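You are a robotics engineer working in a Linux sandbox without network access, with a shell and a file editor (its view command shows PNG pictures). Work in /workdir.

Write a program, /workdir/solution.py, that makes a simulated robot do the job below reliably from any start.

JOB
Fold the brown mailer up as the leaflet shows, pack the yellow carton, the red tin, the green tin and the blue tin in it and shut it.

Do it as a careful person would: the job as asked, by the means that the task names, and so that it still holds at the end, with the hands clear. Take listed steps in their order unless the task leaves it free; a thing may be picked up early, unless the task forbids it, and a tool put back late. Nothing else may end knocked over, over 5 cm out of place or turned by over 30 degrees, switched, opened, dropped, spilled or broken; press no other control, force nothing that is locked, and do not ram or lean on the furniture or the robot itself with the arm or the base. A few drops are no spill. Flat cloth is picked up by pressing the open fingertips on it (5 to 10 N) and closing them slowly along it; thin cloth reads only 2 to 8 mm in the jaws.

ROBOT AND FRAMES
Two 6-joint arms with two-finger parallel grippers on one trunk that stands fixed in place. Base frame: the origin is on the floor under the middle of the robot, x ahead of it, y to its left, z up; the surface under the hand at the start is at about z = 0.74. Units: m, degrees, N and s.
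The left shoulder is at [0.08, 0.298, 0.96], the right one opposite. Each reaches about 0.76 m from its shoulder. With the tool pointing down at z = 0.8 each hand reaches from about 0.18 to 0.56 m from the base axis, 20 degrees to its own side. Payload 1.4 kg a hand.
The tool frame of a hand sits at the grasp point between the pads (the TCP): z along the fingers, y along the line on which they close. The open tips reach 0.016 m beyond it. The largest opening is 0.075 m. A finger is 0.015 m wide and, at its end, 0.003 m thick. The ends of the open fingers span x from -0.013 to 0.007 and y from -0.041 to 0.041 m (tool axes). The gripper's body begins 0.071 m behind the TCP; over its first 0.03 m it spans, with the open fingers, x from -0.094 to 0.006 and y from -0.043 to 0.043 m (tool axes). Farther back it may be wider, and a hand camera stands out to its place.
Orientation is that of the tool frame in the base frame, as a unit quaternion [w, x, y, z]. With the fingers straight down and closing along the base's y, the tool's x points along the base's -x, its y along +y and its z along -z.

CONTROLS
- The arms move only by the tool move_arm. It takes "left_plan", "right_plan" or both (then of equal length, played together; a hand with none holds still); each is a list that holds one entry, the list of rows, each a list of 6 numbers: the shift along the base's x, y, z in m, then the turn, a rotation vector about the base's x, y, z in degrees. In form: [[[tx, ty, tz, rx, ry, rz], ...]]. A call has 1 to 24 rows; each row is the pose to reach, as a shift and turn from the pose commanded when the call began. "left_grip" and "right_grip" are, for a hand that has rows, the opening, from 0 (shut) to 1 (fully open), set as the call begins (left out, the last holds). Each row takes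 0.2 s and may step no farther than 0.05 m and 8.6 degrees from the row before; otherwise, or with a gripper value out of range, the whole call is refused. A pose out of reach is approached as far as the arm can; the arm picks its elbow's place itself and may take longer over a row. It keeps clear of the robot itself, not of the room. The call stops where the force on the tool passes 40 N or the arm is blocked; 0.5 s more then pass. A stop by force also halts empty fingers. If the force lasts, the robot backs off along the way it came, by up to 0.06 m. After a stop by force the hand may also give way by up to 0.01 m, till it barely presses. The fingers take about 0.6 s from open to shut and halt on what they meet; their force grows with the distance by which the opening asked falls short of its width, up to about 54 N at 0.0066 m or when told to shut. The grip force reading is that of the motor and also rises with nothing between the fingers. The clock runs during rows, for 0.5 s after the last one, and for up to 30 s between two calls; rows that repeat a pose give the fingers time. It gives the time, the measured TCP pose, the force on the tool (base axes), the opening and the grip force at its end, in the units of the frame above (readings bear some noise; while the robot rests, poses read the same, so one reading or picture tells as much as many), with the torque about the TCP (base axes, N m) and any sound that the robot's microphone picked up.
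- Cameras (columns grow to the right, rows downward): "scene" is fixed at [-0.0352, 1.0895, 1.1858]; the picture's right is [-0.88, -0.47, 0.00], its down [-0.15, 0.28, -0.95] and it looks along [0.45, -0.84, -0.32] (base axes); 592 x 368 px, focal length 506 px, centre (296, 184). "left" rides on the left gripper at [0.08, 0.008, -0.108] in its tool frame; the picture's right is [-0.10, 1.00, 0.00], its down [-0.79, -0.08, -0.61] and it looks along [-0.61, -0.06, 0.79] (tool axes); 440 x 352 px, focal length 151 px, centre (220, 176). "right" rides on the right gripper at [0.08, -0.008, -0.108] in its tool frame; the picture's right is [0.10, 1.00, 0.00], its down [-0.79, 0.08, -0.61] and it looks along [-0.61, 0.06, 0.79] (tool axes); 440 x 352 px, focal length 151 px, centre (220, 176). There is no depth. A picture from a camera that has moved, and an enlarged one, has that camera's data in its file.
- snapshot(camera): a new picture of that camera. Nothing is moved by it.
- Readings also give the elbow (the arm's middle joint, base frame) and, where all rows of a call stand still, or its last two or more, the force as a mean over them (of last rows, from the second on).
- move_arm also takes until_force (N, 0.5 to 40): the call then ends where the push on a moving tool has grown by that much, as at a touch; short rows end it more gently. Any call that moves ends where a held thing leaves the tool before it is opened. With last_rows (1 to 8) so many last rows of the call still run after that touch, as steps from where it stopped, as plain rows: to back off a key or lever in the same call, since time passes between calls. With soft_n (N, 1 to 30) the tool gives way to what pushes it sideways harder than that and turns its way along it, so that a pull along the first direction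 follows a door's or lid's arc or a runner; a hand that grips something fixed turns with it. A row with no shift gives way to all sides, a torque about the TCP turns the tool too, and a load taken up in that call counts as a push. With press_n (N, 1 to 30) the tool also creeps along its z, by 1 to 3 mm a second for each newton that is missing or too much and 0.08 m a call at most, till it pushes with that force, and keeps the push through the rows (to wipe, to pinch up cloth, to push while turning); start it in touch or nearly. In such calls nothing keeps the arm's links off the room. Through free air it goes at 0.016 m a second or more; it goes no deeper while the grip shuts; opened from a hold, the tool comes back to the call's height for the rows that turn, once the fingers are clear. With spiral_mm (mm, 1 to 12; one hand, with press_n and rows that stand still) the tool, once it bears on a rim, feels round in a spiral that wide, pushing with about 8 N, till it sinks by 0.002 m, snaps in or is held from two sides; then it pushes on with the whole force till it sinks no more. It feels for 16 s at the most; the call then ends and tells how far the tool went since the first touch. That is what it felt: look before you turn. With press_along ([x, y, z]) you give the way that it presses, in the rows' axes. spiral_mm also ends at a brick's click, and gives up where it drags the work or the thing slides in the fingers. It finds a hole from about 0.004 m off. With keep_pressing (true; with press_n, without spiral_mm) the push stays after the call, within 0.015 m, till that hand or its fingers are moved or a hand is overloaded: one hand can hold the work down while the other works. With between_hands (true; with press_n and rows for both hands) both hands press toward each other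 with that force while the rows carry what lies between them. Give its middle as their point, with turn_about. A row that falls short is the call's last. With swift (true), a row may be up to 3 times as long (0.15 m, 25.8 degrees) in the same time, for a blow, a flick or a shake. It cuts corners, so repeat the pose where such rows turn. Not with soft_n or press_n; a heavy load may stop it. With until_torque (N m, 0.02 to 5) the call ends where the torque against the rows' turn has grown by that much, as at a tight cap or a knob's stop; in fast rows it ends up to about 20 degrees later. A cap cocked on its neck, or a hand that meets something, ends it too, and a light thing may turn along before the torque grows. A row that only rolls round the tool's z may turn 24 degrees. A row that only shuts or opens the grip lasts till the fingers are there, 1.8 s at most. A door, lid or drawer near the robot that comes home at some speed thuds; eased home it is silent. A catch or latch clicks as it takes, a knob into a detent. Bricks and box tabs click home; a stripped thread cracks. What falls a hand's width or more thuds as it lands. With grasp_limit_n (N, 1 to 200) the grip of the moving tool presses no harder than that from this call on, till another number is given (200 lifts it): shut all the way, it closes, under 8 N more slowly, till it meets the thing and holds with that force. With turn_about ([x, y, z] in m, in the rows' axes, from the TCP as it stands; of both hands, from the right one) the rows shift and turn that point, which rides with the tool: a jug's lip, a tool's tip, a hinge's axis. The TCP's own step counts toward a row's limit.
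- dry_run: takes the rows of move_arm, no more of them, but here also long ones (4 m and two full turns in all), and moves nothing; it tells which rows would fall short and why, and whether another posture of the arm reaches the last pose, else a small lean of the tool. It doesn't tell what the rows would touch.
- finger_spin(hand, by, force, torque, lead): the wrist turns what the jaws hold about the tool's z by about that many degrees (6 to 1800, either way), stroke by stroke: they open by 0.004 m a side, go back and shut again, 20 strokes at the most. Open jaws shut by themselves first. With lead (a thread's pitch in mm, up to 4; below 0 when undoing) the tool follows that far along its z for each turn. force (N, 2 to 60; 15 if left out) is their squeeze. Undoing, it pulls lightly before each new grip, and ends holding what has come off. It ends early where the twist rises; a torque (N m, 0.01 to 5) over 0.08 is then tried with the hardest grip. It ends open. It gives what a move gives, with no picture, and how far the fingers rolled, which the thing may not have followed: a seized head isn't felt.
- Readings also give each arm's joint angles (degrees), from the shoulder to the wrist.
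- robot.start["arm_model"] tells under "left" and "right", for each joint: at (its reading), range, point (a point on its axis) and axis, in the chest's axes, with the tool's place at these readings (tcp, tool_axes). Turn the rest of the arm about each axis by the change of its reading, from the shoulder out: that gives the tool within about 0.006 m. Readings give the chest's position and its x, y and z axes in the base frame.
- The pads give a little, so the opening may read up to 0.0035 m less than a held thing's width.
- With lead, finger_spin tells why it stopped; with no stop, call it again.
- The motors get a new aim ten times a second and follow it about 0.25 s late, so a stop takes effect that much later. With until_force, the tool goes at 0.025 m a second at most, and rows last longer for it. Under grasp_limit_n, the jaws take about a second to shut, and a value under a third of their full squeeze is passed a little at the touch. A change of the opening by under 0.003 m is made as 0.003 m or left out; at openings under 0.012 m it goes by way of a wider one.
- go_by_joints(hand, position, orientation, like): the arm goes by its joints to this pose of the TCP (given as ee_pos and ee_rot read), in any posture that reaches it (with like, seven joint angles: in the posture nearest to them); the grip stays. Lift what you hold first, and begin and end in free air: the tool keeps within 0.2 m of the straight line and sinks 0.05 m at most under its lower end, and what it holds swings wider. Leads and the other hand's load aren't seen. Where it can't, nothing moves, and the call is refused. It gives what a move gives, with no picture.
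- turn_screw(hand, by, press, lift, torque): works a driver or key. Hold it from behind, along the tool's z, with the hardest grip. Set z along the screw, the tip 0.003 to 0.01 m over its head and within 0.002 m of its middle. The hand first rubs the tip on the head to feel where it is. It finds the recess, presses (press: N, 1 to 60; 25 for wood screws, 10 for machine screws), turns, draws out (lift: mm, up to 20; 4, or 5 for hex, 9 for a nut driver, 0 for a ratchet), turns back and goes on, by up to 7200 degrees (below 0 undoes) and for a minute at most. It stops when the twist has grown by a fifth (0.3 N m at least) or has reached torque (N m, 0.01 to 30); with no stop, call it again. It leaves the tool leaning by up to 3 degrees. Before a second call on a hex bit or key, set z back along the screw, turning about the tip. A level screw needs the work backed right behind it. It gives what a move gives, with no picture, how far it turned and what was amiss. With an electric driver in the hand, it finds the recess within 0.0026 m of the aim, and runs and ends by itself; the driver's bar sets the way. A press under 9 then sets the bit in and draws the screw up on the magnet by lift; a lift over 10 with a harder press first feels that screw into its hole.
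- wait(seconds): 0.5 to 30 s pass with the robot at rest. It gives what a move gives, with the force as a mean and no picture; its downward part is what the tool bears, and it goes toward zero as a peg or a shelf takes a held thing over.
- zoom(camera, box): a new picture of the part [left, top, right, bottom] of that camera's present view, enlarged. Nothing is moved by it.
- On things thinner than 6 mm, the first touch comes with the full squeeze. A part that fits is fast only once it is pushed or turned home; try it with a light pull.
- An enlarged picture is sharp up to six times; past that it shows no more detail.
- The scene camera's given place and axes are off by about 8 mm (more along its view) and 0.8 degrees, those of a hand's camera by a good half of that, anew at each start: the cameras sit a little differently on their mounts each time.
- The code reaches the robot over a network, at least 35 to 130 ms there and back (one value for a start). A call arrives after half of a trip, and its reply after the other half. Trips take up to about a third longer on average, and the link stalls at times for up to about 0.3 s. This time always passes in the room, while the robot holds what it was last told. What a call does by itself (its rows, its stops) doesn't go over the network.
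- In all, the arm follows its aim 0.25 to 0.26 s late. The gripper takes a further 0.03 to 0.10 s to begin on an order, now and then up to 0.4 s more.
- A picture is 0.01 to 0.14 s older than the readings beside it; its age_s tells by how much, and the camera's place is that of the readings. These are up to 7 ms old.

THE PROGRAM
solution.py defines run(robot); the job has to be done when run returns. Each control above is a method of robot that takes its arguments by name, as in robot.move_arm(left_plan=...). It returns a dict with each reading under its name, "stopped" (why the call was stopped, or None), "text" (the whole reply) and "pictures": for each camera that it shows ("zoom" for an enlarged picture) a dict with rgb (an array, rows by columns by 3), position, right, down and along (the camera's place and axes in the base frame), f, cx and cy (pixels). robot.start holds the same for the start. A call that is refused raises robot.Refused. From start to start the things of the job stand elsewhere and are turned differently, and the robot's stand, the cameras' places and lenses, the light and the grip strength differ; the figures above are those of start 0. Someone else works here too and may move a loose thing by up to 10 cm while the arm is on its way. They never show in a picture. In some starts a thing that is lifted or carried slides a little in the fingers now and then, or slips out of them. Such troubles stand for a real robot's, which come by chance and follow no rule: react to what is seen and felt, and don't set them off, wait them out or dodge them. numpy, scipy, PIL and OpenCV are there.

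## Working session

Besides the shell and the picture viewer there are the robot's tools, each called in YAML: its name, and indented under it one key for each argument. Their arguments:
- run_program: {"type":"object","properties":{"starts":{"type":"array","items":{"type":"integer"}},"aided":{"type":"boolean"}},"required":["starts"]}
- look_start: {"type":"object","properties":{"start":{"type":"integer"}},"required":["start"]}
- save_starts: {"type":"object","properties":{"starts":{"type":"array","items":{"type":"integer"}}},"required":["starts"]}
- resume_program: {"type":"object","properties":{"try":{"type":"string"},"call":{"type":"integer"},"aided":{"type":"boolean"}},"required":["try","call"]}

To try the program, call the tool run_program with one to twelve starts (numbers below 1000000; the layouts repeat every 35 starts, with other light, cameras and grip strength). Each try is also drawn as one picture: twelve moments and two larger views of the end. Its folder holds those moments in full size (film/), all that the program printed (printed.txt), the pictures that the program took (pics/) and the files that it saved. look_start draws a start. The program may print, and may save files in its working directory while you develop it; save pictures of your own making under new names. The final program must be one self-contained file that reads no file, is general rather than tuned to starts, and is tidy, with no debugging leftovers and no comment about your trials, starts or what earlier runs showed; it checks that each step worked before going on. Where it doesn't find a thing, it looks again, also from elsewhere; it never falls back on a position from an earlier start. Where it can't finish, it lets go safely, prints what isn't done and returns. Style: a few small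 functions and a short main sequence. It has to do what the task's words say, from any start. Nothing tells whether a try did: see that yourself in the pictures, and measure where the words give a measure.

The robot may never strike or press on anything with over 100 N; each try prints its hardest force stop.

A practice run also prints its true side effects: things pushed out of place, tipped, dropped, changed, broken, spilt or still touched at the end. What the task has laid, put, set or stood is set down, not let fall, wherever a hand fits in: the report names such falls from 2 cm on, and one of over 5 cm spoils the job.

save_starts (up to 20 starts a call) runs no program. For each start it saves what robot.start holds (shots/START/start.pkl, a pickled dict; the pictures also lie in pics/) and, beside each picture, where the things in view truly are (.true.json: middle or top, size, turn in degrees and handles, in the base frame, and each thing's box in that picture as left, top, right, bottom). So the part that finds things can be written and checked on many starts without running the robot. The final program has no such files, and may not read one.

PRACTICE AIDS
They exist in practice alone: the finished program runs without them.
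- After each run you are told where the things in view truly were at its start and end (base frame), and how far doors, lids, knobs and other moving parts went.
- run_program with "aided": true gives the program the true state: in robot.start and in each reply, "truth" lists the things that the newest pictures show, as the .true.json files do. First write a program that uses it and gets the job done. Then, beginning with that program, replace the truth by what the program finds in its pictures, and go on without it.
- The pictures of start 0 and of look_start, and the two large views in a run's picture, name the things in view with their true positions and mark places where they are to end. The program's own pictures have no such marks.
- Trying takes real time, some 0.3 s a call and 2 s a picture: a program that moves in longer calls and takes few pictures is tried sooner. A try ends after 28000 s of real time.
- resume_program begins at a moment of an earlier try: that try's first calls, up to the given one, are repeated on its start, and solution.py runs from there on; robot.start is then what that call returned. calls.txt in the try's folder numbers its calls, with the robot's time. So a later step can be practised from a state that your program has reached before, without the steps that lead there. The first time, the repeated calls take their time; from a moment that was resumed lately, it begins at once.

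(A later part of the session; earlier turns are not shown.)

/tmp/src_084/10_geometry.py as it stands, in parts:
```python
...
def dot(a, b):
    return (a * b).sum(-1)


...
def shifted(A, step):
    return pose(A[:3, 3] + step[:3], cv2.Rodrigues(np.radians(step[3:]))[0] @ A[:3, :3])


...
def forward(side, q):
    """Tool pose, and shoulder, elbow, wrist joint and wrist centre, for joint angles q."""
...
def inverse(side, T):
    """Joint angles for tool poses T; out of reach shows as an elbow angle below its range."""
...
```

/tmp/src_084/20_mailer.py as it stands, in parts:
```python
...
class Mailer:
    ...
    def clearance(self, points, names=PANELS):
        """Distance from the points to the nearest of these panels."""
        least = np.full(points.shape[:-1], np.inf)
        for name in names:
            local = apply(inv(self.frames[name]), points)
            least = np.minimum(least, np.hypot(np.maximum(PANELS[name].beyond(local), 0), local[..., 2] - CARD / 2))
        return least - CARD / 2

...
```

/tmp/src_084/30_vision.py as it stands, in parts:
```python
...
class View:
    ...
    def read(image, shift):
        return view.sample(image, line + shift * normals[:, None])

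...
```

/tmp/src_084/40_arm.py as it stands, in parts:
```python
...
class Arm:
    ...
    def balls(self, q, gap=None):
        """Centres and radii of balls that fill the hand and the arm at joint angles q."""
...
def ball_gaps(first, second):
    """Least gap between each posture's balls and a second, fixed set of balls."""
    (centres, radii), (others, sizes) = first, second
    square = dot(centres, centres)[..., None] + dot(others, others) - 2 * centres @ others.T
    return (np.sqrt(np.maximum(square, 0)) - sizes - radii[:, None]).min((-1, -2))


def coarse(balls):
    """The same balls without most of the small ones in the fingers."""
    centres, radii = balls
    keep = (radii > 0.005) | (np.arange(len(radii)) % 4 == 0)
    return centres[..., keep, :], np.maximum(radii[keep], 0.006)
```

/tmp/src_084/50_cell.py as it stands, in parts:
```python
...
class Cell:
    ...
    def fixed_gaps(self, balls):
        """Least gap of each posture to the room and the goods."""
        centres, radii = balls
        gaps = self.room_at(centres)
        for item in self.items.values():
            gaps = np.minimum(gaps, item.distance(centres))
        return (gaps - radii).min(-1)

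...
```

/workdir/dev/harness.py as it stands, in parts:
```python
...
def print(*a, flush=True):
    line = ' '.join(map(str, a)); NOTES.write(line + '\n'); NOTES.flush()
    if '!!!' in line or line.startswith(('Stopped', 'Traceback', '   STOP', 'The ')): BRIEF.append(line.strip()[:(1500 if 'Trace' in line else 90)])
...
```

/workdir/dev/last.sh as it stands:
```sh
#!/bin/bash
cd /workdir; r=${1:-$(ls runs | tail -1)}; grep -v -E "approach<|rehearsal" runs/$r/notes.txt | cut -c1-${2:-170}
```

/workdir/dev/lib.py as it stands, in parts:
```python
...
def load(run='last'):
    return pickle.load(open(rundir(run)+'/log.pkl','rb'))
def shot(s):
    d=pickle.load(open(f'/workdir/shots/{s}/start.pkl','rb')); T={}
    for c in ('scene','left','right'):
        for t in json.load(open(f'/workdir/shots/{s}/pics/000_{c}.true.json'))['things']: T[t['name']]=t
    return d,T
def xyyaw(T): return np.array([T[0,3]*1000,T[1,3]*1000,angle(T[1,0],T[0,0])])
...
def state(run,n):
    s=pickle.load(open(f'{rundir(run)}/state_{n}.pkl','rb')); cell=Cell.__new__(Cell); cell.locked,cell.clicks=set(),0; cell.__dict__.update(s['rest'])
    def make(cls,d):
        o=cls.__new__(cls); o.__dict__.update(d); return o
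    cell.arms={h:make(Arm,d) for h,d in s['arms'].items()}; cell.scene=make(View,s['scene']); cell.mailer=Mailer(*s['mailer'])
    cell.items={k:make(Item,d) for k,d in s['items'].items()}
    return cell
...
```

```bash
cd /workdir && dev/last.sh 084_start5 190 | grep -B6 -A6 -E "STOP|!!!" | cut -c1-190; grep -E "^45[0-6] " runs/084_start5/trace.txt | cut -c1-170
```

```text
   [134] located blue tin [ 461.8 -520.3   -2.8] err [23.8  7.7] z 0.750 tilt 0
   [139] inspect<bring [337.1 -43.8   1.4] err [4.1 6.2 1.4] n965 s0.002 
   [174] inspect<bring [372.2 -77.7 -29.5] err [4.2 8.3 1.5] n946 s0.002 
   [207] inspect<bring [384.6 -91.4 -37.1] err [4.6 8.6 1.9] n941 s0.002 
   [240] inspect<bring [389.5 -97.7 -40.3] err [5.5 9.3 1.7] n948 s0.002 
== 240 pry up the right wing right 4  (real 196, waited 164)
   STOP 255 stopped in row 1 (right hand): the force on the tool passed its limit at 40 N (the readings are from after the stop); the commande pry_up<do<attempt
   !!! withdraw right Failed('a hand bumped into something')
   [262] inspect<do [390.9 -98.3 -39.8] err [4.9 9.7 2.2] n930 s0.002 RW=0(0)
   !!! NOT DONE pry up the right wing 262
== 262 pry up the right wing right 3  (real 214, waited 180)
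   [289] inspect<do [ 391.2 -100.2  -39.9] err [5.2 8.8 2.1] n954 s0.002 RW=13(14)
== 289 pry up the front right 11  (real 237, waited 202)
   [314] inspect<do [ 391.4 -100.6  -39.8] err [5.4 8.4 2.2] n840 s0.001 front=16 RW=13(14)
== 314 fold up the front wall left 6/9  (real 260, waited 223)
   [351] inspect<do [ 393.1 -101.7  -40.4] err [6.1 8.3 1.6] n975 s0.002 front=88(89) LFE=-20(-20) RFE=-21(-20) RW=13(14)
--
   [382] inspect<do [ 396.6 -100.9  -38.8] err [5.6 8.1 2.2] n759 s0.001 back=47 lid=4(1) RW=23(25)
== 382 fold up the back wall right 10/6  (real 353, waited 313)
   [417] inspect<do [390.7 -94.  -41. ] err [5.7 8.  2. ] n837 s0.002 back=88(89) LBE=-14(-16) LW=-0(0) RBE=-15(-16) RW=21(19)
== 417 straighten the right wing right 9/7  (real 402, waited 360)
   [449] inspect<do [391.4 -96.1 -41.2] err [6.4 7.9 1.8] n843 s0.001 LW=-1(0) RW=-2(-2)
== 449 bring [390. -70.   1.]  (real 512, waited 393)
   STOP 453 stopped in row 16 (right hand): the force on the tool passed its limit at 40 N (the readings are from after the stop); the command travel<drag<bring
   !!! back_off 453 Failed('a hand bumped into something')
   !!! withdraw left Failed('a hand bumped into something')
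   [459] inspect<bring [391.4 -95.9 -41.2] err [6.4 8.1 1.8] n829 s0.001 
   [491] inspect<bring [385.7 -72.2  -4. ] err [4.7 6.8 2. ] n762 s0.002 
   [523] inspect<bring [392.7 -68.1   2. ] err [4.7 7.9 2. ] n787 s0.002 
== 523 pry up the left inner left 7  (real 593, waited 464)
   [549] inspect<do [392.1 -65.5   1.9] err [4.1 8.5 1.9] n679 s0.002 LW=-2(0) LI=11(15) RW=-1(-2)
== 549 pry up the right inner right 7  (real 619, waited 488)
--
   [816] peek roll_side: [391. -75.   0. 741.   0.] LFE=90 LI=68 LO=90 LT=94 LBE=90 RFE=90 front=85 RBE=91 back=85
   [818] peek squeeze_side gap 17.2: [391. -75.   0. 741.   0.] LFE=90 LI=99 LO=90 LT=72 LBE=90 RFE=90 front=85 RBE=91 back=85
   [820] peek squeeze_side gap 13.2: [391. -74.   0. 741.   0.] LFE=90 LO=90 LI=108 LT=69 LBE=90 RFE=90 front=85 RBE=91 back=85
   [822] peek squeeze_side gap 8.9: [391. -74.   0. 741.   0.] LFE=90 LO=90 LI=106 LT=74 LBE=90 RFE=90 front=85 RBE=91 back=85
   [824] peek squeeze_side gap 8.3: [391. -74.   0. 741.   0.] LFE=90 LO=90 LI=107 LT=73 LBE=90 RFE=90 front=85 RBE=91 back=85
   [826] peek squeeze_side gap 11.6: [392. -74.   0. 741.   0.] LFE=90 LO=90 LI=103 LT=78 RFE=90 LBE=90 front=85 RBE=91 back=85
   STOP 827 stopped in row 2 (left hand): the held thing left the tool; the commanded pose is now the measured one squeeze_side<roll_side<do
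   SOUND 828 heard: click, click squeeze_side<roll_side<do
   [829] peek squeeze_side gap 9.2: [392. -74.   0. 741.   0.] LFE=90 LO=90 LI=100 LT=80 RFE=90 LBE=90 front=85 RBE=91 back=88
   [832] after roll_side: [392. -74.   0. 741.   0.] LT=80 LFE=90 RFE=90 LI=100 LO=90 front=85 RBE=91 back=88 LBE=90
   [840] after roll_side: [392. -74.   0. 741.   0.] LT=89 RFE=90 front=85 RBE=91 LFE=90 back=88 LI=90 LO=90
   [847] inspect<do [387.9 -71.5   0.7] err [4.9 5.5 1.7] n875 s0.003 front=84 back=87 LFE=90 LBE=90(90) LW=-0(0) LO=86(90) LT=99(89) LI=89(90) RW=-2(-2)
== 847 turn in the right back ear right 7/7  (real 939, waited 775)
--
   [1060] located yellow carton [ 386.3 -128.1    2.4] err [7.3 7.9] z 0.754 tilt 0
== 1060 move red tin [265.5 285.   -0.7] -> [411.8 -45.3   2.4]  (real 1155, waited 980)
   plan right 12 12 [ 0.2  0.6 -0.7] [ 0.7  0.  -0.7]
   REACH 1061 right hand out of reach, approached as far as the arm can: row 24 (row 24: the arm would meet the other arm; short by 0.014 m and 4.0 degrees) travel<take_item<move_item
   REACH 1062 right hand out of reach, approached as far as the arm can: row 1 (row 1: the arm would meet the other arm; short by 0.03 m and 5.0 degrees) travel<take_item<move_item
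   REACH 1063 right hand out of reach, approached as far as the arm can: row 1 (row 1: the arm would meet the other arm; short by 0.024 m and 7.0 degrees) travel<take_item<move_item
   !!! back_off 1063 Failed('the right hand finds no free way')
   !!! withdraw left Failed('the right hand finds no free way')
   !!! withdraw right Failed('the right hand finds no free way')
   [1069] located red tin [265.  283.6  -2.7] err [-9.   7.6] z 0.750 tilt 0
   plan left 12 12 [ 0.2  0.6 -0.7] [ 0.7  0.  -0.7]
   [1075] located red tin [264.4 280.7  -0.2] err [-9.6  4.7] z 0.750 tilt 0
   [1095] located red tin [416.2 -48.3  -6. ] err [4.2 8.7] z 0.753 tilt 0
== 1095 move green tin [417.9 264.4   2. ] -> [363.6 -17.3   2.4]  (real 1186, waited 1010)
   plan left 12 8 [ 0.2  0.  -1. ] [ 0.2  0.2 -0.9]
450 r n9 tip[ 103.6 -297.9  222.4] miss[ 2.2  0.7 -1.6] F[-3.1  1.7 -1.2] gap 30.0 lead[0. 0. 0. 0. 0. 0.] travel<park<drag
452 l n25 tip[-41.8 135.3  32.1] miss[-1.2  1.5 -0.7] F[ 3.1 -2.2  0.6] gap 0.0 lead[0. 0. 0. 0. 0. 0.] travel<drag<bring
453 r n26 tip[  18.6 -241.8  126.1] miss[0. 0. 0.] F[ 1.6 -1.2  2.1] gap 0.0 lead[0. 0. 0. 0. 0. 0.] travel<drag<bring
454 l n5 tip[-42.9 135.1  79.9] miss[-0.8  0.3 -2.1] F[-1.7  1.3 -3. ] gap 0.0 lead[0. 0. 0. 0. 0. 0.] let_go<withdraw<back_off
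455 r n19 tip[  70.6 -143.4  261.2] miss[-1.6  0.4 -0.2] F[ 2.2 -1.4  2.1] gap 0.0 lead[0. 0. 0. 0. 0. 0.] travel<look_at<inspect
456 l n19 tip[-72.5 202.  237.7] miss[0.7 0.4 0.3] F[ 1.5 -0.2  1.4] gap 0.0 lead[0. 0. 0. 0. 0. 0.] travel<look_at<inspect
```

```bash
cd /workdir && dev/last.sh 084_start7 170 | grep -v peek | head -75
```

```text
   eye left 25 [2.5 4.8 0.4]
   eye left 28 [2.5 4.8 0.4]
   eye right 50 [-0.2 -1.5  3.1]
   eye right 53 [-0.5 -1.3  3.6]
   learnt True 55 [284.3 -73.3 -30.7] 
     [-1.1 -0.3  0.5  2.5 -0.3  2.6  3.2  0.1 -4.7  0.4 -0.7  0.3  3.   4.2 -0.1 -0.6 -0.  -0.1] [2.5 4.8 0.4] 
     [ 1.   0.9  0.3 -2.9  0.3 -2.2 -3.2 -0.1  2.2 -0.3 -0.8  0.3  0.8 -2.   2.2 -0.1 -0.1 -0.1] [-0.4 -1.4  3.4]
== 56 calibrated leaflet [505.2  53.   -4. ] table [185. 775.]  (real 61, waited 43)
   [62] located yellow carton [ 214.3 -376.8  114.9] err [ 8.3 -0.8] z 0.751 tilt 0 red tin [267.4 212.7  -4.2] err [-6.6  6.7] z 0.750 tilt 0 green tin [409.3 229.2   1.
   [67] inspect<find_things [284.6 -73.4 -30.8] err [1.6 2.6 1.2] n810 s0.002 
== 67 bring [ 390. -180.  -42.]  (real 69, waited 48)
== 67 move yellow carton [ 214.3 -376.8  114.9] -> [ 380. -600.    0.]  (real 69, waited 48)
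   plan right 1 12 [-0.2  0.1 -1. ] [ 0.1  0.1 -1. ]
   [72] located yellow carton [ 210.2 -374.8  114.4] err [4.2 1.2] z 0.751 tilt 0
   [89] located yellow carton [ 384.2 -599.6   45.1] err [14.2  3.4] z 0.751 tilt 0
   [95] inspect<bring [284.6 -73.4 -30.8] err [1.6 2.6 1.2] n801 s0.002 
   [127] inspect<bring [ 313.5 -172.5  -43. ] err [2.5 3.5 1. ] n821 s0.003 
   [160] inspect<bring [ 383.1 -185.4  -42.9] err [3.1 4.6 1.1] n931 s0.003 
== 160 pry up the right wing right 6  (real 154, waited 127)
   STOP 175 stopped in row 1 (right hand): the force on the tool passed its limit at 40 N (the readings are from after the stop); the commande pry_up<do<attempt
   !!! withdraw right Failed('a hand bumped into something')
   [183] inspect<do [ 383.1 -186.3  -42.9] err [3.1 4.7 1.1] n922 s0.002 RW=-0(0)
   !!! NOT DONE pry up the right wing 183
== 183 pry up the right wing right 6  (real 170, waited 141)
   [209] inspect<do [ 381.5 -186.6  -43.2] err [2.5 5.4 0.8] n1005 s0.003 RW=14(15)
== 209 pry up the front right 11  (real 194, waited 164)
   [237] inspect<do [ 377.7 -185.3  -43.6] err [3.7 2.7 1.4] n879 s0.002 front=13(17) RW=14(15)
== 237 fold up the front wall left 5/9  (real 222, waited 190)
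   [273] inspect<do [ 378.5 -184.8  -44.7] err [3.5 3.2 1.3] n1074 s0.003 front=88(90) LFE=-23(-23) RFE=-23(-23) RW=14(15)
== 273 lift the lid right 10/6  (real 266, waited 232)
   [306] inspect<do [ 382.6 -186.1  -43.4] err [4.6 2.9 0.6] n778 s0.002 back=48 lid=2(1) RW=24(26)
== 306 fold up the back wall right 7/5  (real 311, waited 275)
   [344] inspect<do [ 378.8 -180.3  -44.7] err [3.8 3.7 1.3] n863 s0.002 back=90(89) LBE=-16 LW=-2(0) RBE=-16(-16) RW=20(21)
== 344 straighten the right wing right 10/5  (real 358, waited 320)
   [379] inspect<do [ 380.6 -181.6  -44.6] err [4.6 3.4 1.4] n933 s0.001 lid=4(1) LW=3(0) RW=1(-2)
== 379 bring [ 390. -190.    1.]  (real 577, waited 361)
   [414] inspect<bring [ 388.  -189.7   -3.8] err [4.  3.3 1.2] n815 s0.002 
   [450] inspect<bring [ 390.6 -190.1   -0.3] err [3.6 3.9 1.7] n817 s0.003 
== 450 pry up the left inner right 7  (real 649, waited 427)
   [479] inspect<do [ 389.9 -187.1   -0.3] err [3.9 1.9 1.7] n780 s0.003 LW=-1(0) LI=12 RW=-1(-2)
== 479 pry up the right inner right 6  (real 677, waited 454)
   STOP 496 stopped in row 3 (right hand): the force on the tool passed its limit at 47 N (the readings are from after the stop); the commande pry_up<do<attempt
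   !!! withdraw right Failed('a hand bumped into something')
   [504] inspect<do [ 389.4 -187.8   -0.5] err [4.4 2.2 1.5] n829 s0.003 LW=-1(0) RW=-1(-2) RI=1
   !!! NOT DONE pry up the right inner 504
== 504 pry up the right inner right 4  (real 700, waited 476)
   [529] inspect<do [ 389.  -189.    -0.4] err [4.  2.  1.6] n849 s0.004 LW=-1(0) LI=10(15) RW=-1(-2) RI=12(13)
== 529 bring [375. -70.   1.]  (real 751, waited 499)
== 529 move red tin [267.4 212.7  -4.2] -> [340. 360.   0.]  (real 751, waited 499)
   plan left 12 12 [ 0.  0. -1.] [ 0.  0. -1.]
   [534] located red tin [267.4 209.1  -4. ] err [-6.6  3.1] z 0.750 tilt 0
   [550] located red tin [338.6 359.4  -4.3] err [-9.4  5.4] z 0.750 tilt 0
== 550 move green tin [409.3 229.2   1.8] -> [420. 440.   0.]  (real 775, waited 522)
   plan left 12 12 [ 0.  0. -1.] [ 0.  0. -1.]
   [554] located green tin [412.  227.9  -0.4] err [-5.   7.9] z 0.750 tilt 0
   [572] located green tin [417.7 440.    1.2] err [-10.3   8. ] z 0.750 tilt 0
   [577] inspect<bring [ 389.  -188.5   -0.4] err [4.  2.5 1.6] n821 s0.002 
   [611] inspect<bring [375.7 -73.8  -0.2] err [1.7 3.2 0.8] n714 s0.003 
== 611 bring [390. -70.   8.]  (real 877, waited 564)
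   [643] inspect<bring [393.8 -70.    9.4] err [1.8 4.  1.4] n820 s0.003 
== 643 turn in the left back ear left -2/2  (real 912, waited 593)
   [678] inspect<do [393.7 -69.3   9.3] err [0.7 4.7 1.3] n796 s0.003 back=73 LBE=84(87) LW=28(34) RW=-3(-2)
== 678 turn in the left front ear left 10/4  (real 957, waited 633)
   [713] inspect<do [394.1 -68.7   9.3] err [1.1 4.3 1.3] n853 s0.003 front=76 LFE=90(90) LW=31(34) RW=-2(-2)
== 713 bring [390. -70.   8.]  (real 1042, waited 667)
== 713 bring [390. -70.   1.]  (real 1087, waited 667)
   [745] inspect<bring [391.9 -68.3   4.2] err [1.9 3.7 1.2] n801 s0.004 LW=31(34)
   [776] inspect<bring [391.6 -68.6   4. ] err [1.6 3.4 1. ] n713 s0.004 
== 776 turn in the right back ear right -4/9  (real 1151, waited 725)
   [811] inspect<do [391.8 -67.8   4.1] err [1.8 4.2 1.1] n819 s0.003 back=78 LW=30(34) RBE=88 RW=-1(-2)
== 811 turn in the right front ear right 7/4  (real 1197, waited 766)
   [848] inspect<do [392.6 -68.8   4. ] err [1.6 4.2 1. ] n748 s0.004 front=79 LW=32(35) RFE=89(92) RW=-1(-2)
== 848 bring [390. -70.  16.]  (real 1242, waited 808)
   [879] inspect<bring [389.  -68.8  10.1] err [1.  4.2 1.1] n970 s0.004 LBE=82(86)
   [912] inspect<bring [392.4 -71.4  16.3] err [2.4 2.6 1.3] n859 s0.003 LBE=82(86) LW=30(35)
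```

```bash
cd /workdir && cat dev/lib.py | head -60; cat dev/brush.py; cat src/40_arm.py
```

```text
import glob,pickle,json,sys,os
for f in sorted(glob.glob('/workdir/src/*.py')): exec(open(f).read())
from PIL import Image
np.set_printoptions(precision=2,suppress=True,linewidth=200)
def rundir(run):
    return sorted(glob.glob('/workdir/runs/*'))[-1] if run=='last' else glob.glob('/workdir/runs/'+run+'*')[0]
def load(run='last'):
    return pickle.load(open(rundir(run)+'/log.pkl','rb'))
def shot(s):
    d=pickle.load(open(f'/workdir/shots/{s}/start.pkl','rb')); T={}
    for c in ('scene','left','right'):
        for t in json.load(open(f'/workdir/shots/{s}/pics/000_{c}.true.json'))['things']: T[t['name']]=t
    return d,T
def xyyaw(T): return np.array([T[0,3]*1000,T[1,3]*1000,angle(T[1,0],T[0,0])])
def why_not(cell, arm, ways, shapes, gap=0, touched=(), ignored=(), beside=None, count=1, depth=0.03, top=6):
    cost, tools = (np.array(column) for column in zip(*ways)); joints = arm.joints_for(tools); reach = joint_room(joints).min(1)
    keep=np.nonzero(reach>3)[0][:1500]; print(len(ways),'ways',len(keep),'in reach; best reach',reach.max())
    if not len(keep):
        i=reach.argmax(); print(joints[i]); return []
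    cats={}
    for step,shape in enumerate(shapes):
        centres, radii = balls = arm.balls(joints[keep, step], np.broadcast_to(gap,len(shapes))[step])
        back = np.r_[np.tile(TIP[2] - FINGER[:, 2], 2), np.ones(len(radii) - 2 * len(FINGER))]
        g={'fixed':cell.fixed_gaps(balls),'table':(centres[..., 2] - TABLE - radii)[:, back > 0.03].min(1) * 2}
        for n in PANELS:
            if n in ignored: continue
            m=back>depth if n in touched else back>-1
            g[n]=(shape.clearance(centres[:,m],[n])-radii[m]).min(1)
        if beside is not None: g['beside']=(ball_gaps(coarse(balls), beside) - 0.014) / 2
        for k,v in g.items(): cats[k,step]=v
    keys=list(cats); A=np.array([cats[k] for k in keys])*1000
    for j in np.argsort(-A.min(0))[:top]:
        o=np.argsort(A[:,j])[:4]; print(keep[j],'cost',cost[keep[j]],'reach %.0f'%reach[keep[j]],tools[keep[j],0,:3,2],tools[keep[j],0,:3,0],[(keys[i],round(A[i,j],1)) for i in o])
    return []
def state(run,n):
    s=pickle.load(open(f'{rundir(run)}/state_{n}.pkl','rb')); cell=Cell.__new__(Cell); cell.locked,cell.clicks=set(),0; cell.__dict__.update(s['rest'])
    def make(cls,d):
        o=cls.__new__(cls); o.__dict__.update(d); return o
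    cell.arms={h:make(Arm,d) for h,d in s['arms'].items()}; cell.scene=make(View,s['scene']); cell.mailer=Mailer(*s['mailer'])
    cell.items={k:make(Item,d) for k,d in s['items'].items()}
    return cell
def fmt(a): return ' '.join(f'{k}={v:.0f}' for k,v in a.items() if abs(v)>1.5)
exec(open('/workdir/dev/lib.py').read())
run,n,side,panel=sys.argv[1],int(sys.argv[2]),sys.argv[3],sys.argv[4]
c=state(run,n); arm=c.arms[side]; T={int(l.split()[0]):l.split()[-1] for l in open(rundir(run)+'/trace.txt')}
print(fmt(c.mailer.angles)); q0=arm.q
for e in load(run):
    if e['n']>n and e['n']<n+int(sys.argv[5]) and e['name']=='move_arm' and side+'_plan' in e['kw']:
        arm.read(e['r']); qs=np.linspace(q0,arm.q,8); C,R=arm.balls(qs); g=c.mailer.clearance(C,[panel])-R; i=np.unravel_index(g.argmin(),g.shape)
        print(e['n'],T.get(e['n']),'min %.1f end %.1f'%(g.min()*1000,g[-1].min()*1000),'ball',apply(inv(arm.tool_at(qs[i[0]])),C[i])*1000//1,'tip',apply(inv(c.mailer.place),arm.tip)*1000//1,'z',c.mailer.place[:3,:3].T@arm.tool[:3,2]); q0=arm.q


# ---------------------------------------------------------------- one arm: its true pose and the room it takes

TIP, TIP_HALF = np.array([-0.001, 0, 0.016]), np.array([0.008, 0.003, 0])
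FULL_GAP = 0.075
SOFTNESS = np.array([0.12, 0.14, 0.22, 2.6, 2.8, 2.5])  # degrees that a joint gives way for each N m
LEAST_ELBOW = 34  # a straighter arm strays from its way
MOST_LEAD = np.array([0.7, 0.8, 1.0, 4.5, 4.5, 3.0])


def finger_balls():
    """Balls (x, y, z, radius) that fill one finger, with its pad on y = 0."""
    balls = []
    for up, thick, wide in [(2, 4, 13), (6, 4, 17), (10, 4, 20), (15, 5, 25), (20, 5, 29), (26, 6, 34), (33, 8, 40),
                            (42, 12, 48), (53, 17, 60), (68, 22, 95)]:
        count = int(np.ceil((wide - thick) / max(thick, 5))) + 1
        balls += [(x, max(thick / 2 - 1, 0), 16 - up, thick / 2) for x in np.linspace(6 - thick / 2, 6 - wide + thick / 2, count)]
    return np.array(balls) / 1000


FINGER = finger_balls()
HAND = np.array([(x, y, -76, 14) for x in (-8, -32, -56, -80) for y in (-26, 0, 26)]
                + [(-44, 0, z, 31) for z in (-105, -135, -165)] + [(-80, 0, -100, 16), (90, 0, -120, 22)]
                + [(x, 0, -120, 11) for x in (0, 20, 40, 60)]) / 1000


def hand_balls(gap):
    finger = FINGER + [0, gap / 2, 0, 0]
    return np.vstack([finger, finger * [1, -1, 1, 1], HAND])


class Arm:
    """The motors' readings of an arm, and the corrections that turn them into its true pose."""

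    def __init__(self, name, start):
        self.name, self.side = name, SIDE[name]
        self.read(start)
        self.slacken()
        self.command = self.reading
        self.mount = inv(self.reading) @ stated_pose(start['pictures'][name])
        self.eye = self.mount
        self.errors = np.zeros(18)
        self.load = np.zeros((0, 4))

    def slacken(self):
        """Aim at where the arm is, with no push."""
        self.goal, self.lead, self.push, self.push_at = self.q, np.zeros(6), np.zeros(3), TIP

    def read(self, reply):
        w, x, y, z = reply[self.name + '_ee_rot']
        self.reading = pose(reply[self.name + '_ee_pos'], Rotation.from_quat([x, y, z, w]).as_matrix())
        self.q = inverse(self.side, self.reading)
        self.gap = reply[self.name + '_finger_gap']
        self.force = np.array(reply[self.name + '_wrist_force'])

    def ends(self, errors):
        """Corrections at the shoulder and at the hand."""
        shoulder = pose([0.06, 0.3 * self.side, 0.96])
        return shoulder @ small(errors[6:12]) @ inv(shoulder), small(errors[12:]) @ self.mount @ inv(self.eye)

    def tool_at(self, q, errors=None):
        errors = self.errors if errors is None else errors
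        base, hand = self.ends(errors)
        return base @ forward(self.side, q + errors[:6])[0] @ hand

    def joints_for(self, tools):
        base, hand = self.ends(self.errors)
        return inverse(self.side, inv(base) @ tools @ inv(hand)) - self.errors[:6]

    @property
    def tool(self):
        return self.tool_at(self.q)

    @property
    def aim(self):
        return self.tool_at(self.goal)

    @property
    def tip(self):
        return apply(self.tool, TIP)

    @property
    def camera(self):
        return self.tool @ self.eye

    def commands(self, q):
        """Poses to ask for, so that the soft joints stand at q while the hand exerts its push."""
        points = forward(self.side, q[:, None] + np.eye(7, 6) * 0.01)[0] @ np.r_[self.push_at, 1]
        torques = (points[:, :6, :3] - points[:, 6:, :3]) @ self.push / np.radians(0.01)
        q = q + self.lead + SOFTNESS * torques
        return forward(self.side, q + np.maximum(LEAST_ELBOW - q[:, 2:3], 0) * [0, -0.49, 1, -0.51, 0, 0])[0]

    def balls(self, q, gap=None):
        """Centres and radii of balls that fill the hand and the arm at joint angles q."""
        tools, joints = self.tool_at(q), forward(self.side, q + self.errors[:6])[1]
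        hand = np.vstack([hand_balls(self.gap if gap is None else gap), self.load])
        centres = [hand[:, :3] @ np.swapaxes(tools[..., :3, :3], -1, -2) + tools[..., None, :3, 3]]
        radii = [hand[:, 3]]
        for i, (count, radius) in enumerate([(4, 0.042), (7, 0.037), (2, 0.035)]):
            share = np.linspace(0 if i else 0.3, 1, count, endpoint=False)[:, None]
            centres.append(joints[..., i, None, :] * (1 - share) + joints[..., i + 1, None, :] * share)
            radii.append([radius] * count)
        motor = unit(np.cross(joints[..., 3, :] - joints[..., 2, :], arm_plane(self.side, q[..., 0])[1]))
        centres.append((joints[..., 3, :] + 0.052 * motor)[..., None, :])
        return np.concatenate(centres, -2), np.concatenate(radii + [[0.038]])


def box_distance(points, low, high):
    return np.linalg.norm(np.maximum(np.maximum(np.array(low) - points, points - np.array(high)), 0), axis=-1)


def ball_gaps(first, second):
    """Least gap between each posture's balls and a second, fixed set of balls."""
    (centres, radii), (others, sizes) = first, second
    square = dot(centres, centres)[..., None] + dot(others, others) - 2 * centres @ others.T
    return (np.sqrt(np.maximum(square, 0)) - sizes - radii[:, None]).min((-1, -2))


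def coarse(balls):
    """The same balls without most of the small ones in the fingers."""
    centres, radii = balls
    keep = (radii > 0.005) | (np.arange(len(radii)) % 4 == 0)
    return centres[..., keep, :], np.maximum(radii[keep], 0.006)
```

```bash
cd /workdir && cat > /tmp/a.py <<'E'
exec(open('/workdir/dev/lib.py').read())
L={e['n']:e for e in load('084_start5')}
c=state('084_start5',449)
for n in (450,451,452): 
    for a in c.arms.values(): a.read(L[n]['r'])
arm=c.arms['right']; e=L[453]
print(e['r']['stopped'], e['kw'].keys(), e['r']['t'], L[452]['r']['t'])
rows=np.array(e['kw']['right_plan'][0])
cmd=arm.reading
tools=np.array([shifted(cmd,r) for r in rows]); q=inverse(-1,tools)
left=c.arms['left']
for i,(qq,t) in enumerate(zip(q,tools)):
    C,R=arm.balls(qq,0.03)
    print(i+1,qq,t[:3,3],'fixed %.0f mailer %.0f other %.0f'%(1000*c.fixed_gaps((C,R)),1000*(c.mailer.clearance(C)-R).min(),1000*ball_gaps(coarse((C,R)),coarse(left.balls(left.q)))))
arm.read(e['r']); print('end',arm.q, arm.reading[:3,3], e['r']['right_joint angles'] if 'right_joint angles' in e['r'] else e['r'].keys())
print(left.q, left.force, e['r']['left_wrist_force'])
print(xyyaw(c.leaflet), {k:xyyaw(v.place) for k,v in c.items.items()})
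E
python3 /tmp/a.py; grep -n "^453\|^452\|^454" runs/084_start5/calls.txt | cut -c1-400
```

```text
stopped in row 16 (right hand): the force on the tool passed its limit at 40 N (the readings are from after the stop); the commanded pose is now the measured one dict_keys(['right_plan', 'right_grip']) 781.2 777.0
1 [-14.9   -4.65 111.61  77.1   88.26 -58.24] [ 0.25 -0.39  0.97] fixed 114 mailer 110 other 268
2 [-14.55  -4.98 113.55  75.22  87.34 -53.72] [ 0.25 -0.38  0.96] fixed 108 mailer 106 other 263
3 [-14.21  -5.31 115.49  73.34  86.42 -49.2 ] [ 0.25 -0.37  0.95] fixed 102 mailer 98 other 258
4 [-13.86  -5.63 117.43  71.46  85.51 -44.67] [ 0.25 -0.36  0.95] fixed 96 mailer 91 other 254
5 [-13.51  -5.96 119.36  69.59  84.59 -40.15] [ 0.25 -0.36  0.94] fixed 90 mailer 87 other 250
6 [-13.16  -6.28 121.3   67.72  83.68 -35.62] [ 0.24 -0.35  0.93] fixed 85 mailer 81 other 246
7 [-12.81  -6.6  123.22  65.85  82.76 -31.1 ] [ 0.24 -0.34  0.93] fixed 80 mailer 74 other 243
8 [-12.45  -6.91 125.15  63.98  81.85 -26.57] [ 0.24 -0.34  0.92] fixed 75 mailer 67 other 241
9 [-12.1   -7.22 127.08  62.12  80.93 -22.05] [ 0.24 -0.33  0.91] fixed 71 mailer 64 other 238
10 [-11.75  -7.54 129.    60.25  80.02 -17.52] [ 0.24 -0.32  0.91] fixed 67 mailer 60 other 237
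11 [-11.39  -7.84 130.92  58.39  79.1  -12.99] [ 0.23 -0.31  0.9 ] fixed 64 mailer 54 other 235
12 [-11.04  -8.15 132.83  56.53  78.19  -8.47] [ 0.23 -0.31  0.89] fixed 61 mailer 48 other 234
13 [-10.69  -8.45 134.75  54.67  77.27  -3.94] [ 0.23 -0.3   0.89] fixed 58 mailer 42 other 234
14 [-10.33  -8.75 136.66  52.81  76.35   0.58] [ 0.23 -0.29  0.88] fixed 53 mailer 36 other 234
15 [ -9.98  -9.05 138.57  50.95  75.43   5.11] [ 0.23 -0.28  0.88] fixed 49 mailer 31 other 235
16 [ -9.62  -9.35 140.48  49.1   74.51   9.63] [ 0.22 -0.28  0.87] fixed 45 mailer 32 other 235
17 [ -9.27  -9.64 142.39  47.24  73.59  14.15] [ 0.22 -0.27  0.87] fixed 40 mailer 34 other 237
18 [ -8.22  -6.06 141.21  45.37  75.81  18.48] [ 0.23 -0.27  0.86] fixed 47 mailer 29 other 235
19 [ -7.17  -2.47 140.03  43.51  78.02  22.8 ] [ 0.24 -0.27  0.85] fixed 53 mailer 26 other 234
20 [ -6.13   1.11 138.84  41.64  80.23  27.14] [ 0.25 -0.27  0.84] fixed 58 mailer 26 other 233
21 [ -5.08   4.69 137.66  39.78  82.44  31.47] [ 0.26 -0.27  0.83] fixed 51 mailer 22 other 228
22 [ -4.03   8.26 136.47  37.93  84.65  35.81] [ 0.26 -0.27  0.82] fixed 45 mailer 19 other 219
23 [ -2.98  11.84 135.28  36.08  86.85  40.15] [ 0.27 -0.27  0.81] fixed 41 mailer 14 other 211
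24 [ -1.94  15.41 134.08  34.23  89.05  44.49] [ 0.28 -0.27  0.8 ] fixed 39 mailer 7 other 203
end [-10.52  -9.42 136.5   52.17  76.99  -1.2 ] [ 0.23 -0.29  0.88] [-10.5, -9.4, 0.0, 136.5, 52.2, 77.0, -1.2]
[ 42.1   51.97  72.2   52.27  88.96 -92.33] [ 3.1 -2.2  0.6] [0.0, 0.6, 0.8]
[530.  162.5   0. ] {'red tin': array([265.52, 284.98,  -0.69]), 'green tin': array([417.86, 264.4 ,   1.97]), 'yellow carton': array([ 339.58, -520.79,   -0.08]), 'blue tin': array([ 461.79, -520.28,   -2.76])}
452:452 777.0 s move_arm
453:453 781.2 s move_arm
454:454 782.8 s move_arm
```

```bash
cd /workdir && cat src/10_geometry.py | sed -n 95,180p; cat > /tmp/a.py <<'E'
exec(open('/workdir/dev/lib.py').read())
d,_=shot(0)
print([ (j['range']) for j in d['arm_model']['right']['joints']] if 'joints' in d['arm_model']['right'] else d['arm_model']['right'])
for s in (2,3,5,7,8,12):
    L=load(f'084_start{s}')
    for side in ('left','right'):
        Q=np.array([e['r'][side+'_joint angles'] for e in L if side+'_joint angles' in e['r']]); N=[e['n'] for e in L if side+'_joint angles' in e['r']]
        i=Q[:,3].argmax(); print(s,side,N[i],Q[i], Q[:,1].min())
E
python3 /tmp/a.py
```

```text
def moved(poses, shift):
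    return pose(shift) @ poses


def blend(A, B, share):
    return shifted(A, offset(A, B) * share)


def in_steps(rows, shift, turn):
    """Rows of poses (one for each hand) that lead from the first of these rows through the others in short steps."""
    steps = []
    for last, row in zip(rows, rows[1:]):
        count = int(np.max([np.divide(distance(A, B), (shift, turn)) for A, B in zip(last, row)])) + 1
        steps += [[blend(A, B, (i + 1) / count) for A, B in zip(last, row)] for i in range(count)]
    return np.array(steps)


def on_table(x, y, yaw):
    return pose([x, y, TABLE], rot(Z, yaw))


def axes(z, x_hint):
    z = unit(z)
    x = unit(x_hint - z * dot(z, x_hint)[..., None])
    return np.stack([x, np.cross(z, x), z], -1)


def leaning(lean, toward, spin=0):
    """Fingers down, with the hand leaning toward a compass angle; without spin, one finger lies over the other."""
    back = cosd(toward) * X + sind(toward) * Y
    return axes(-sind(lean) * back - cosd(lean) * Z, np.cross(Z, back)) @ rot(Z, spin)


DOWN = axes(-Z, -X)


# ---------------------------------------------------------------- arm kinematics

UPPER_ARM, FOREARM, FOREARM_BEND, WRIST_LINK = 0.264, 0.2522, 13.78, 0.074
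WRIST = np.array([-0.0441, 0, -0.1665])
JOINT_RANGE = np.array([[-148, 173], [-88, 118], [37, 175], [-88, 88], [2, 178], [-118, 118]], float)


def arm_plane(side, swing):
    heading = -side * swing[..., None]
    return cosd(heading) * X + sind(heading) * Y, cosd(heading) * Y - sind(heading) * X


def forward(side, q):
    """Tool pose, and shoulder, elbow, wrist joint and wrist centre, for joint angles q."""
    out, across = arm_plane(side, q[..., 0])
    pitch = np.cumsum(q[..., 1:4], -1) - [0, FOREARM_BEND, 0]
    links = [sind(pitch[..., i, None]) * out + cosd(pitch[..., i, None]) * Z for i in range(3)]
    joints = [np.array([0.06, 0.3 * side, 0.96]) + 0.02 * out]
    for link, length in zip(links, (UPPER_ARM, FOREARM, WRIST_LINK)):
        joints.append(joints[-1] + length * link)
    z = sind(q[..., 4, None]) * links[2] - side * cosd(q[..., 4, None]) * across
    level = np.cross(across, links[2])
    R = axes(z, cosd(q[..., 5, None]) * level - side * sind(q[..., 5, None]) * np.cross(z, level))
    return pose(joints[-1] - R @ WRIST, R), np.stack(joints, -2)


def inverse(side, T):
    """Joint angles for tool poses T; out of reach shows as an elbow angle below its range."""
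    x, z = T[..., :3, 0], T[..., :3, 2]
    wrist = T[..., :3, 3] + T[..., :3, :3] @ WRIST - [0.06, 0.3 * side, 0.96]
    swing = -side * angle(wrist[..., 1], wrist[..., 0])
    out, across = arm_plane(side, np.asarray(swing))
    link = unit(z - across * dot(z, across)[..., None])
    level = np.cross(across, link)
    joint = wrist - WRIST_LINK * link - 0.02 * out
    bend = (dot(joint, joint) - UPPER_ARM ** 2 - FOREARM ** 2) / (2 * UPPER_ARM * FOREARM)
    elbow = np.degrees(np.arccos(np.clip(bend, -1, 1)))
    lift = angle(dot(joint, out), joint[..., 2]) - angle(FOREARM * sind(elbow), UPPER_ARM + FOREARM * cosd(elbow))
    elbow = elbow + FOREARM_BEND
    pitch = angle(dot(link, out), link[..., 2]) % 360
    return np.stack([swing, lift, elbow, pitch - lift - elbow, angle(dot(z, link), -side * dot(z, across)),
                     angle(-side * dot(x, np.cross(z, level)), dot(x, level))], -1)


def joint_room(q):
    """Degrees left to the nearest joint limit, or till the hand's camera meets the shoulder."""
    tool, joints = forward(1, q)
    camera = np.linalg.norm((tool @ [0.09, 0, -0.12, 1])[..., :3] - joints[..., 0, :], axis=-1)
    return np.minimum(np.minimum(q - JOINT_RANGE[:, 0], JOINT_RANGE[:, 1] - q).min(-1), 300 * (camera - 0.065))
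{'at': [46.49, 21.97, 0.0, 84.63, 73.06, 90.27, 46.3], 'range': [[-148.0, 173.0], [-88.0, 118.0], [0.0, 0.0], [2.0, 175.0], [-88.0, 88.0], [2.0, 178.0], [-118.0, 118.0]], 'point': [[0.06, -0.3, -0.0409], [0.0738, -0.2855, 0.0], [0.0738, -0.2855, 0.0], [0.1417, -0.2139, 0.2448], [0.3152, -0.0311, 0.2324], [0.3427, -0.0022, 0.1586], [0.3158, -0.0308, 0.1231]], 'axis': [[0.0, 0.0, 1.0], [-0.7253, 0.6885, 0.0], [0.0, 0.0, 0.0], [-0.7253, 0.6885, 0.0], [-0.7253, 0.6885, 0.0], [-0.6885, -0.7252, -0.0061], [0.0077, 0.0011, -1.0]], 'slides': [False, False, False, False, False, False, False], 'tcp': [0.2728, -0.0308, -0.0083], 'tool_axes': [[-1.0, -0.0032, -0.0077], [-0.0032, 1.0, 0.0011], [0.0077, 0.0011, -1.0]]}
2 left 615 [ 42.9  10.    0.  161.3 -40.2  77.  -18.9] -36.3
2 right 686 [ 15.6  -1.1   0.  160.   -0.4  70.7 -65.8] -49.0
3 left 571 [ 38.6  12.4   0.  160.9 -34.8  73.4 -25. ] -15.3
3 right 638 [ 16.8  -5.4   0.  162.    1.1  69.4 -67. ] -38.0
5 left 623 [ 44.7   8.8   0.  162.6 -40.3  79.4 -20.5] -13.1
5 right 691 [  5.   -4.3   0.  164.5  -4.5  53.5 -56.6] -43.0
7 left 1317 [ -0.3  14.9   0.  159.5 -31.5 114.5  28.6] -14.8
7 right 1498 [ 22.  -12.2   0.  165.9 -46.9  65.2 -79.7] -43.0
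8 left 588 [ 52.1  16.7   0.  154.7 -36.   85.4 -33.1] -11.0
8 right 1206 [ 12.  -23.7   0.  170.8 -45.9  54.8 -87.3] -41.6
12 left 637 [ 43.2  11.3   0.  160.  -37.   78.7 -21. ] -12.9
12 right 1283 [ 27.7 -15.8   0.  168.6 -51.7  75.7 -77.2] -43.2
```

```bash
cd /workdir && cat > /tmp/a.py <<'E'
exec(open('/workdir/dev/lib.py').read())
def cam(q):
    tool, joints = forward(1, q); c=(tool @ [0.09, 0, -0.12, 1])[..., :3]
    d=joints[...,1,:]-joints[...,0,:]; t=np.clip(dot(c-joints[...,0,:],d)/dot(d,d),0,1)
    return np.linalg.norm(c - joints[..., 0, :], axis=-1), np.linalg.norm(c-joints[...,0,:]-t[...,None]*d,axis=-1), t
for q in ([-10.69,-8.45,134.75,54.67,77.27,-3.94],[-10.33,-8.75,136.66,52.81,76.35,0.58],[-9.98,-9.05,138.57,50.95,75.43,5.11],[-9.27,-9.64,142.39,47.24,73.59,14.15]): print([round(float(x),4) for x in cam(np.array(q))])
for s in (2,3,5,7,8,12):
    L=load(f'084_start{s}')
    for side in ('left','right'):
        Q=np.array([e['r'][side+'_joint angles'] for e in L if side+'_joint angles' in e['r']])[:,[0,1,3,4,5,6]]; N=[e['n'] for e in L if side+'_joint angles' in e['r']]
        a,b,t=cam(Q); i=b.argmin(); print(s,side,N[i],Q[i], '%.4f %.4f %.2f'%(a[i],b[i],t[i]))
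E
python3 /tmp/a.py
```

```text
[0.074, 0.0644, 0.1378]
[0.069, 0.0612, 0.1208]
[0.0669, 0.0608, 0.1053]
[0.0705, 0.0674, 0.0779]
2 left 1108 [ 13.9   4.5 103.5  74.7  87.5  -7.2] 0.1869 0.1239 0.53
2 right 433 [  2.1 -38.3 147.9  29.9  72.6 -19.2] 0.0815 0.0815 0.00
3 left 1052 [ 12.1   5.2 106.5  76.7  81.3  -2.8] 0.1780 0.1114 0.53
3 right 380 [ -0.7 -37.5 146.6  30.2  69.5 -23.9] 0.0932 0.0932 0.00
5 left 1119 [ 15.8   5.1 103.7  75.3  85.5   0. ] 0.1858 0.1203 0.54
5 right 453 [-10.5  -9.4 136.5  52.2  77.   -1.2] 0.0686 0.0620 0.11
7 left 1358 [ 15.1   2.4 108.7  66.5  83.9  -2.2] 0.1692 0.1278 0.42
7 right 358 [-25.  -38.5 146.4  41.7  59.3 -38.1] 0.0889 0.0889 0.00
8 left 1061 [ 13.2   5.5 105.6  70.7  83.5   0.3] 0.1793 0.1261 0.48
8 right 404 [  8.4 -41.6 148.   24.6  76.7 -18.4] 0.0957 0.0957 0.00
12 left 1094 [ 20.5  -5.2 129.2  61.9 117.1  56.2] 0.1455 0.1453 0.03
12 right 429 [  7.3 -40.8 147.7  27.7  78.1 -11.8] 0.0783 0.0783 0.00
```

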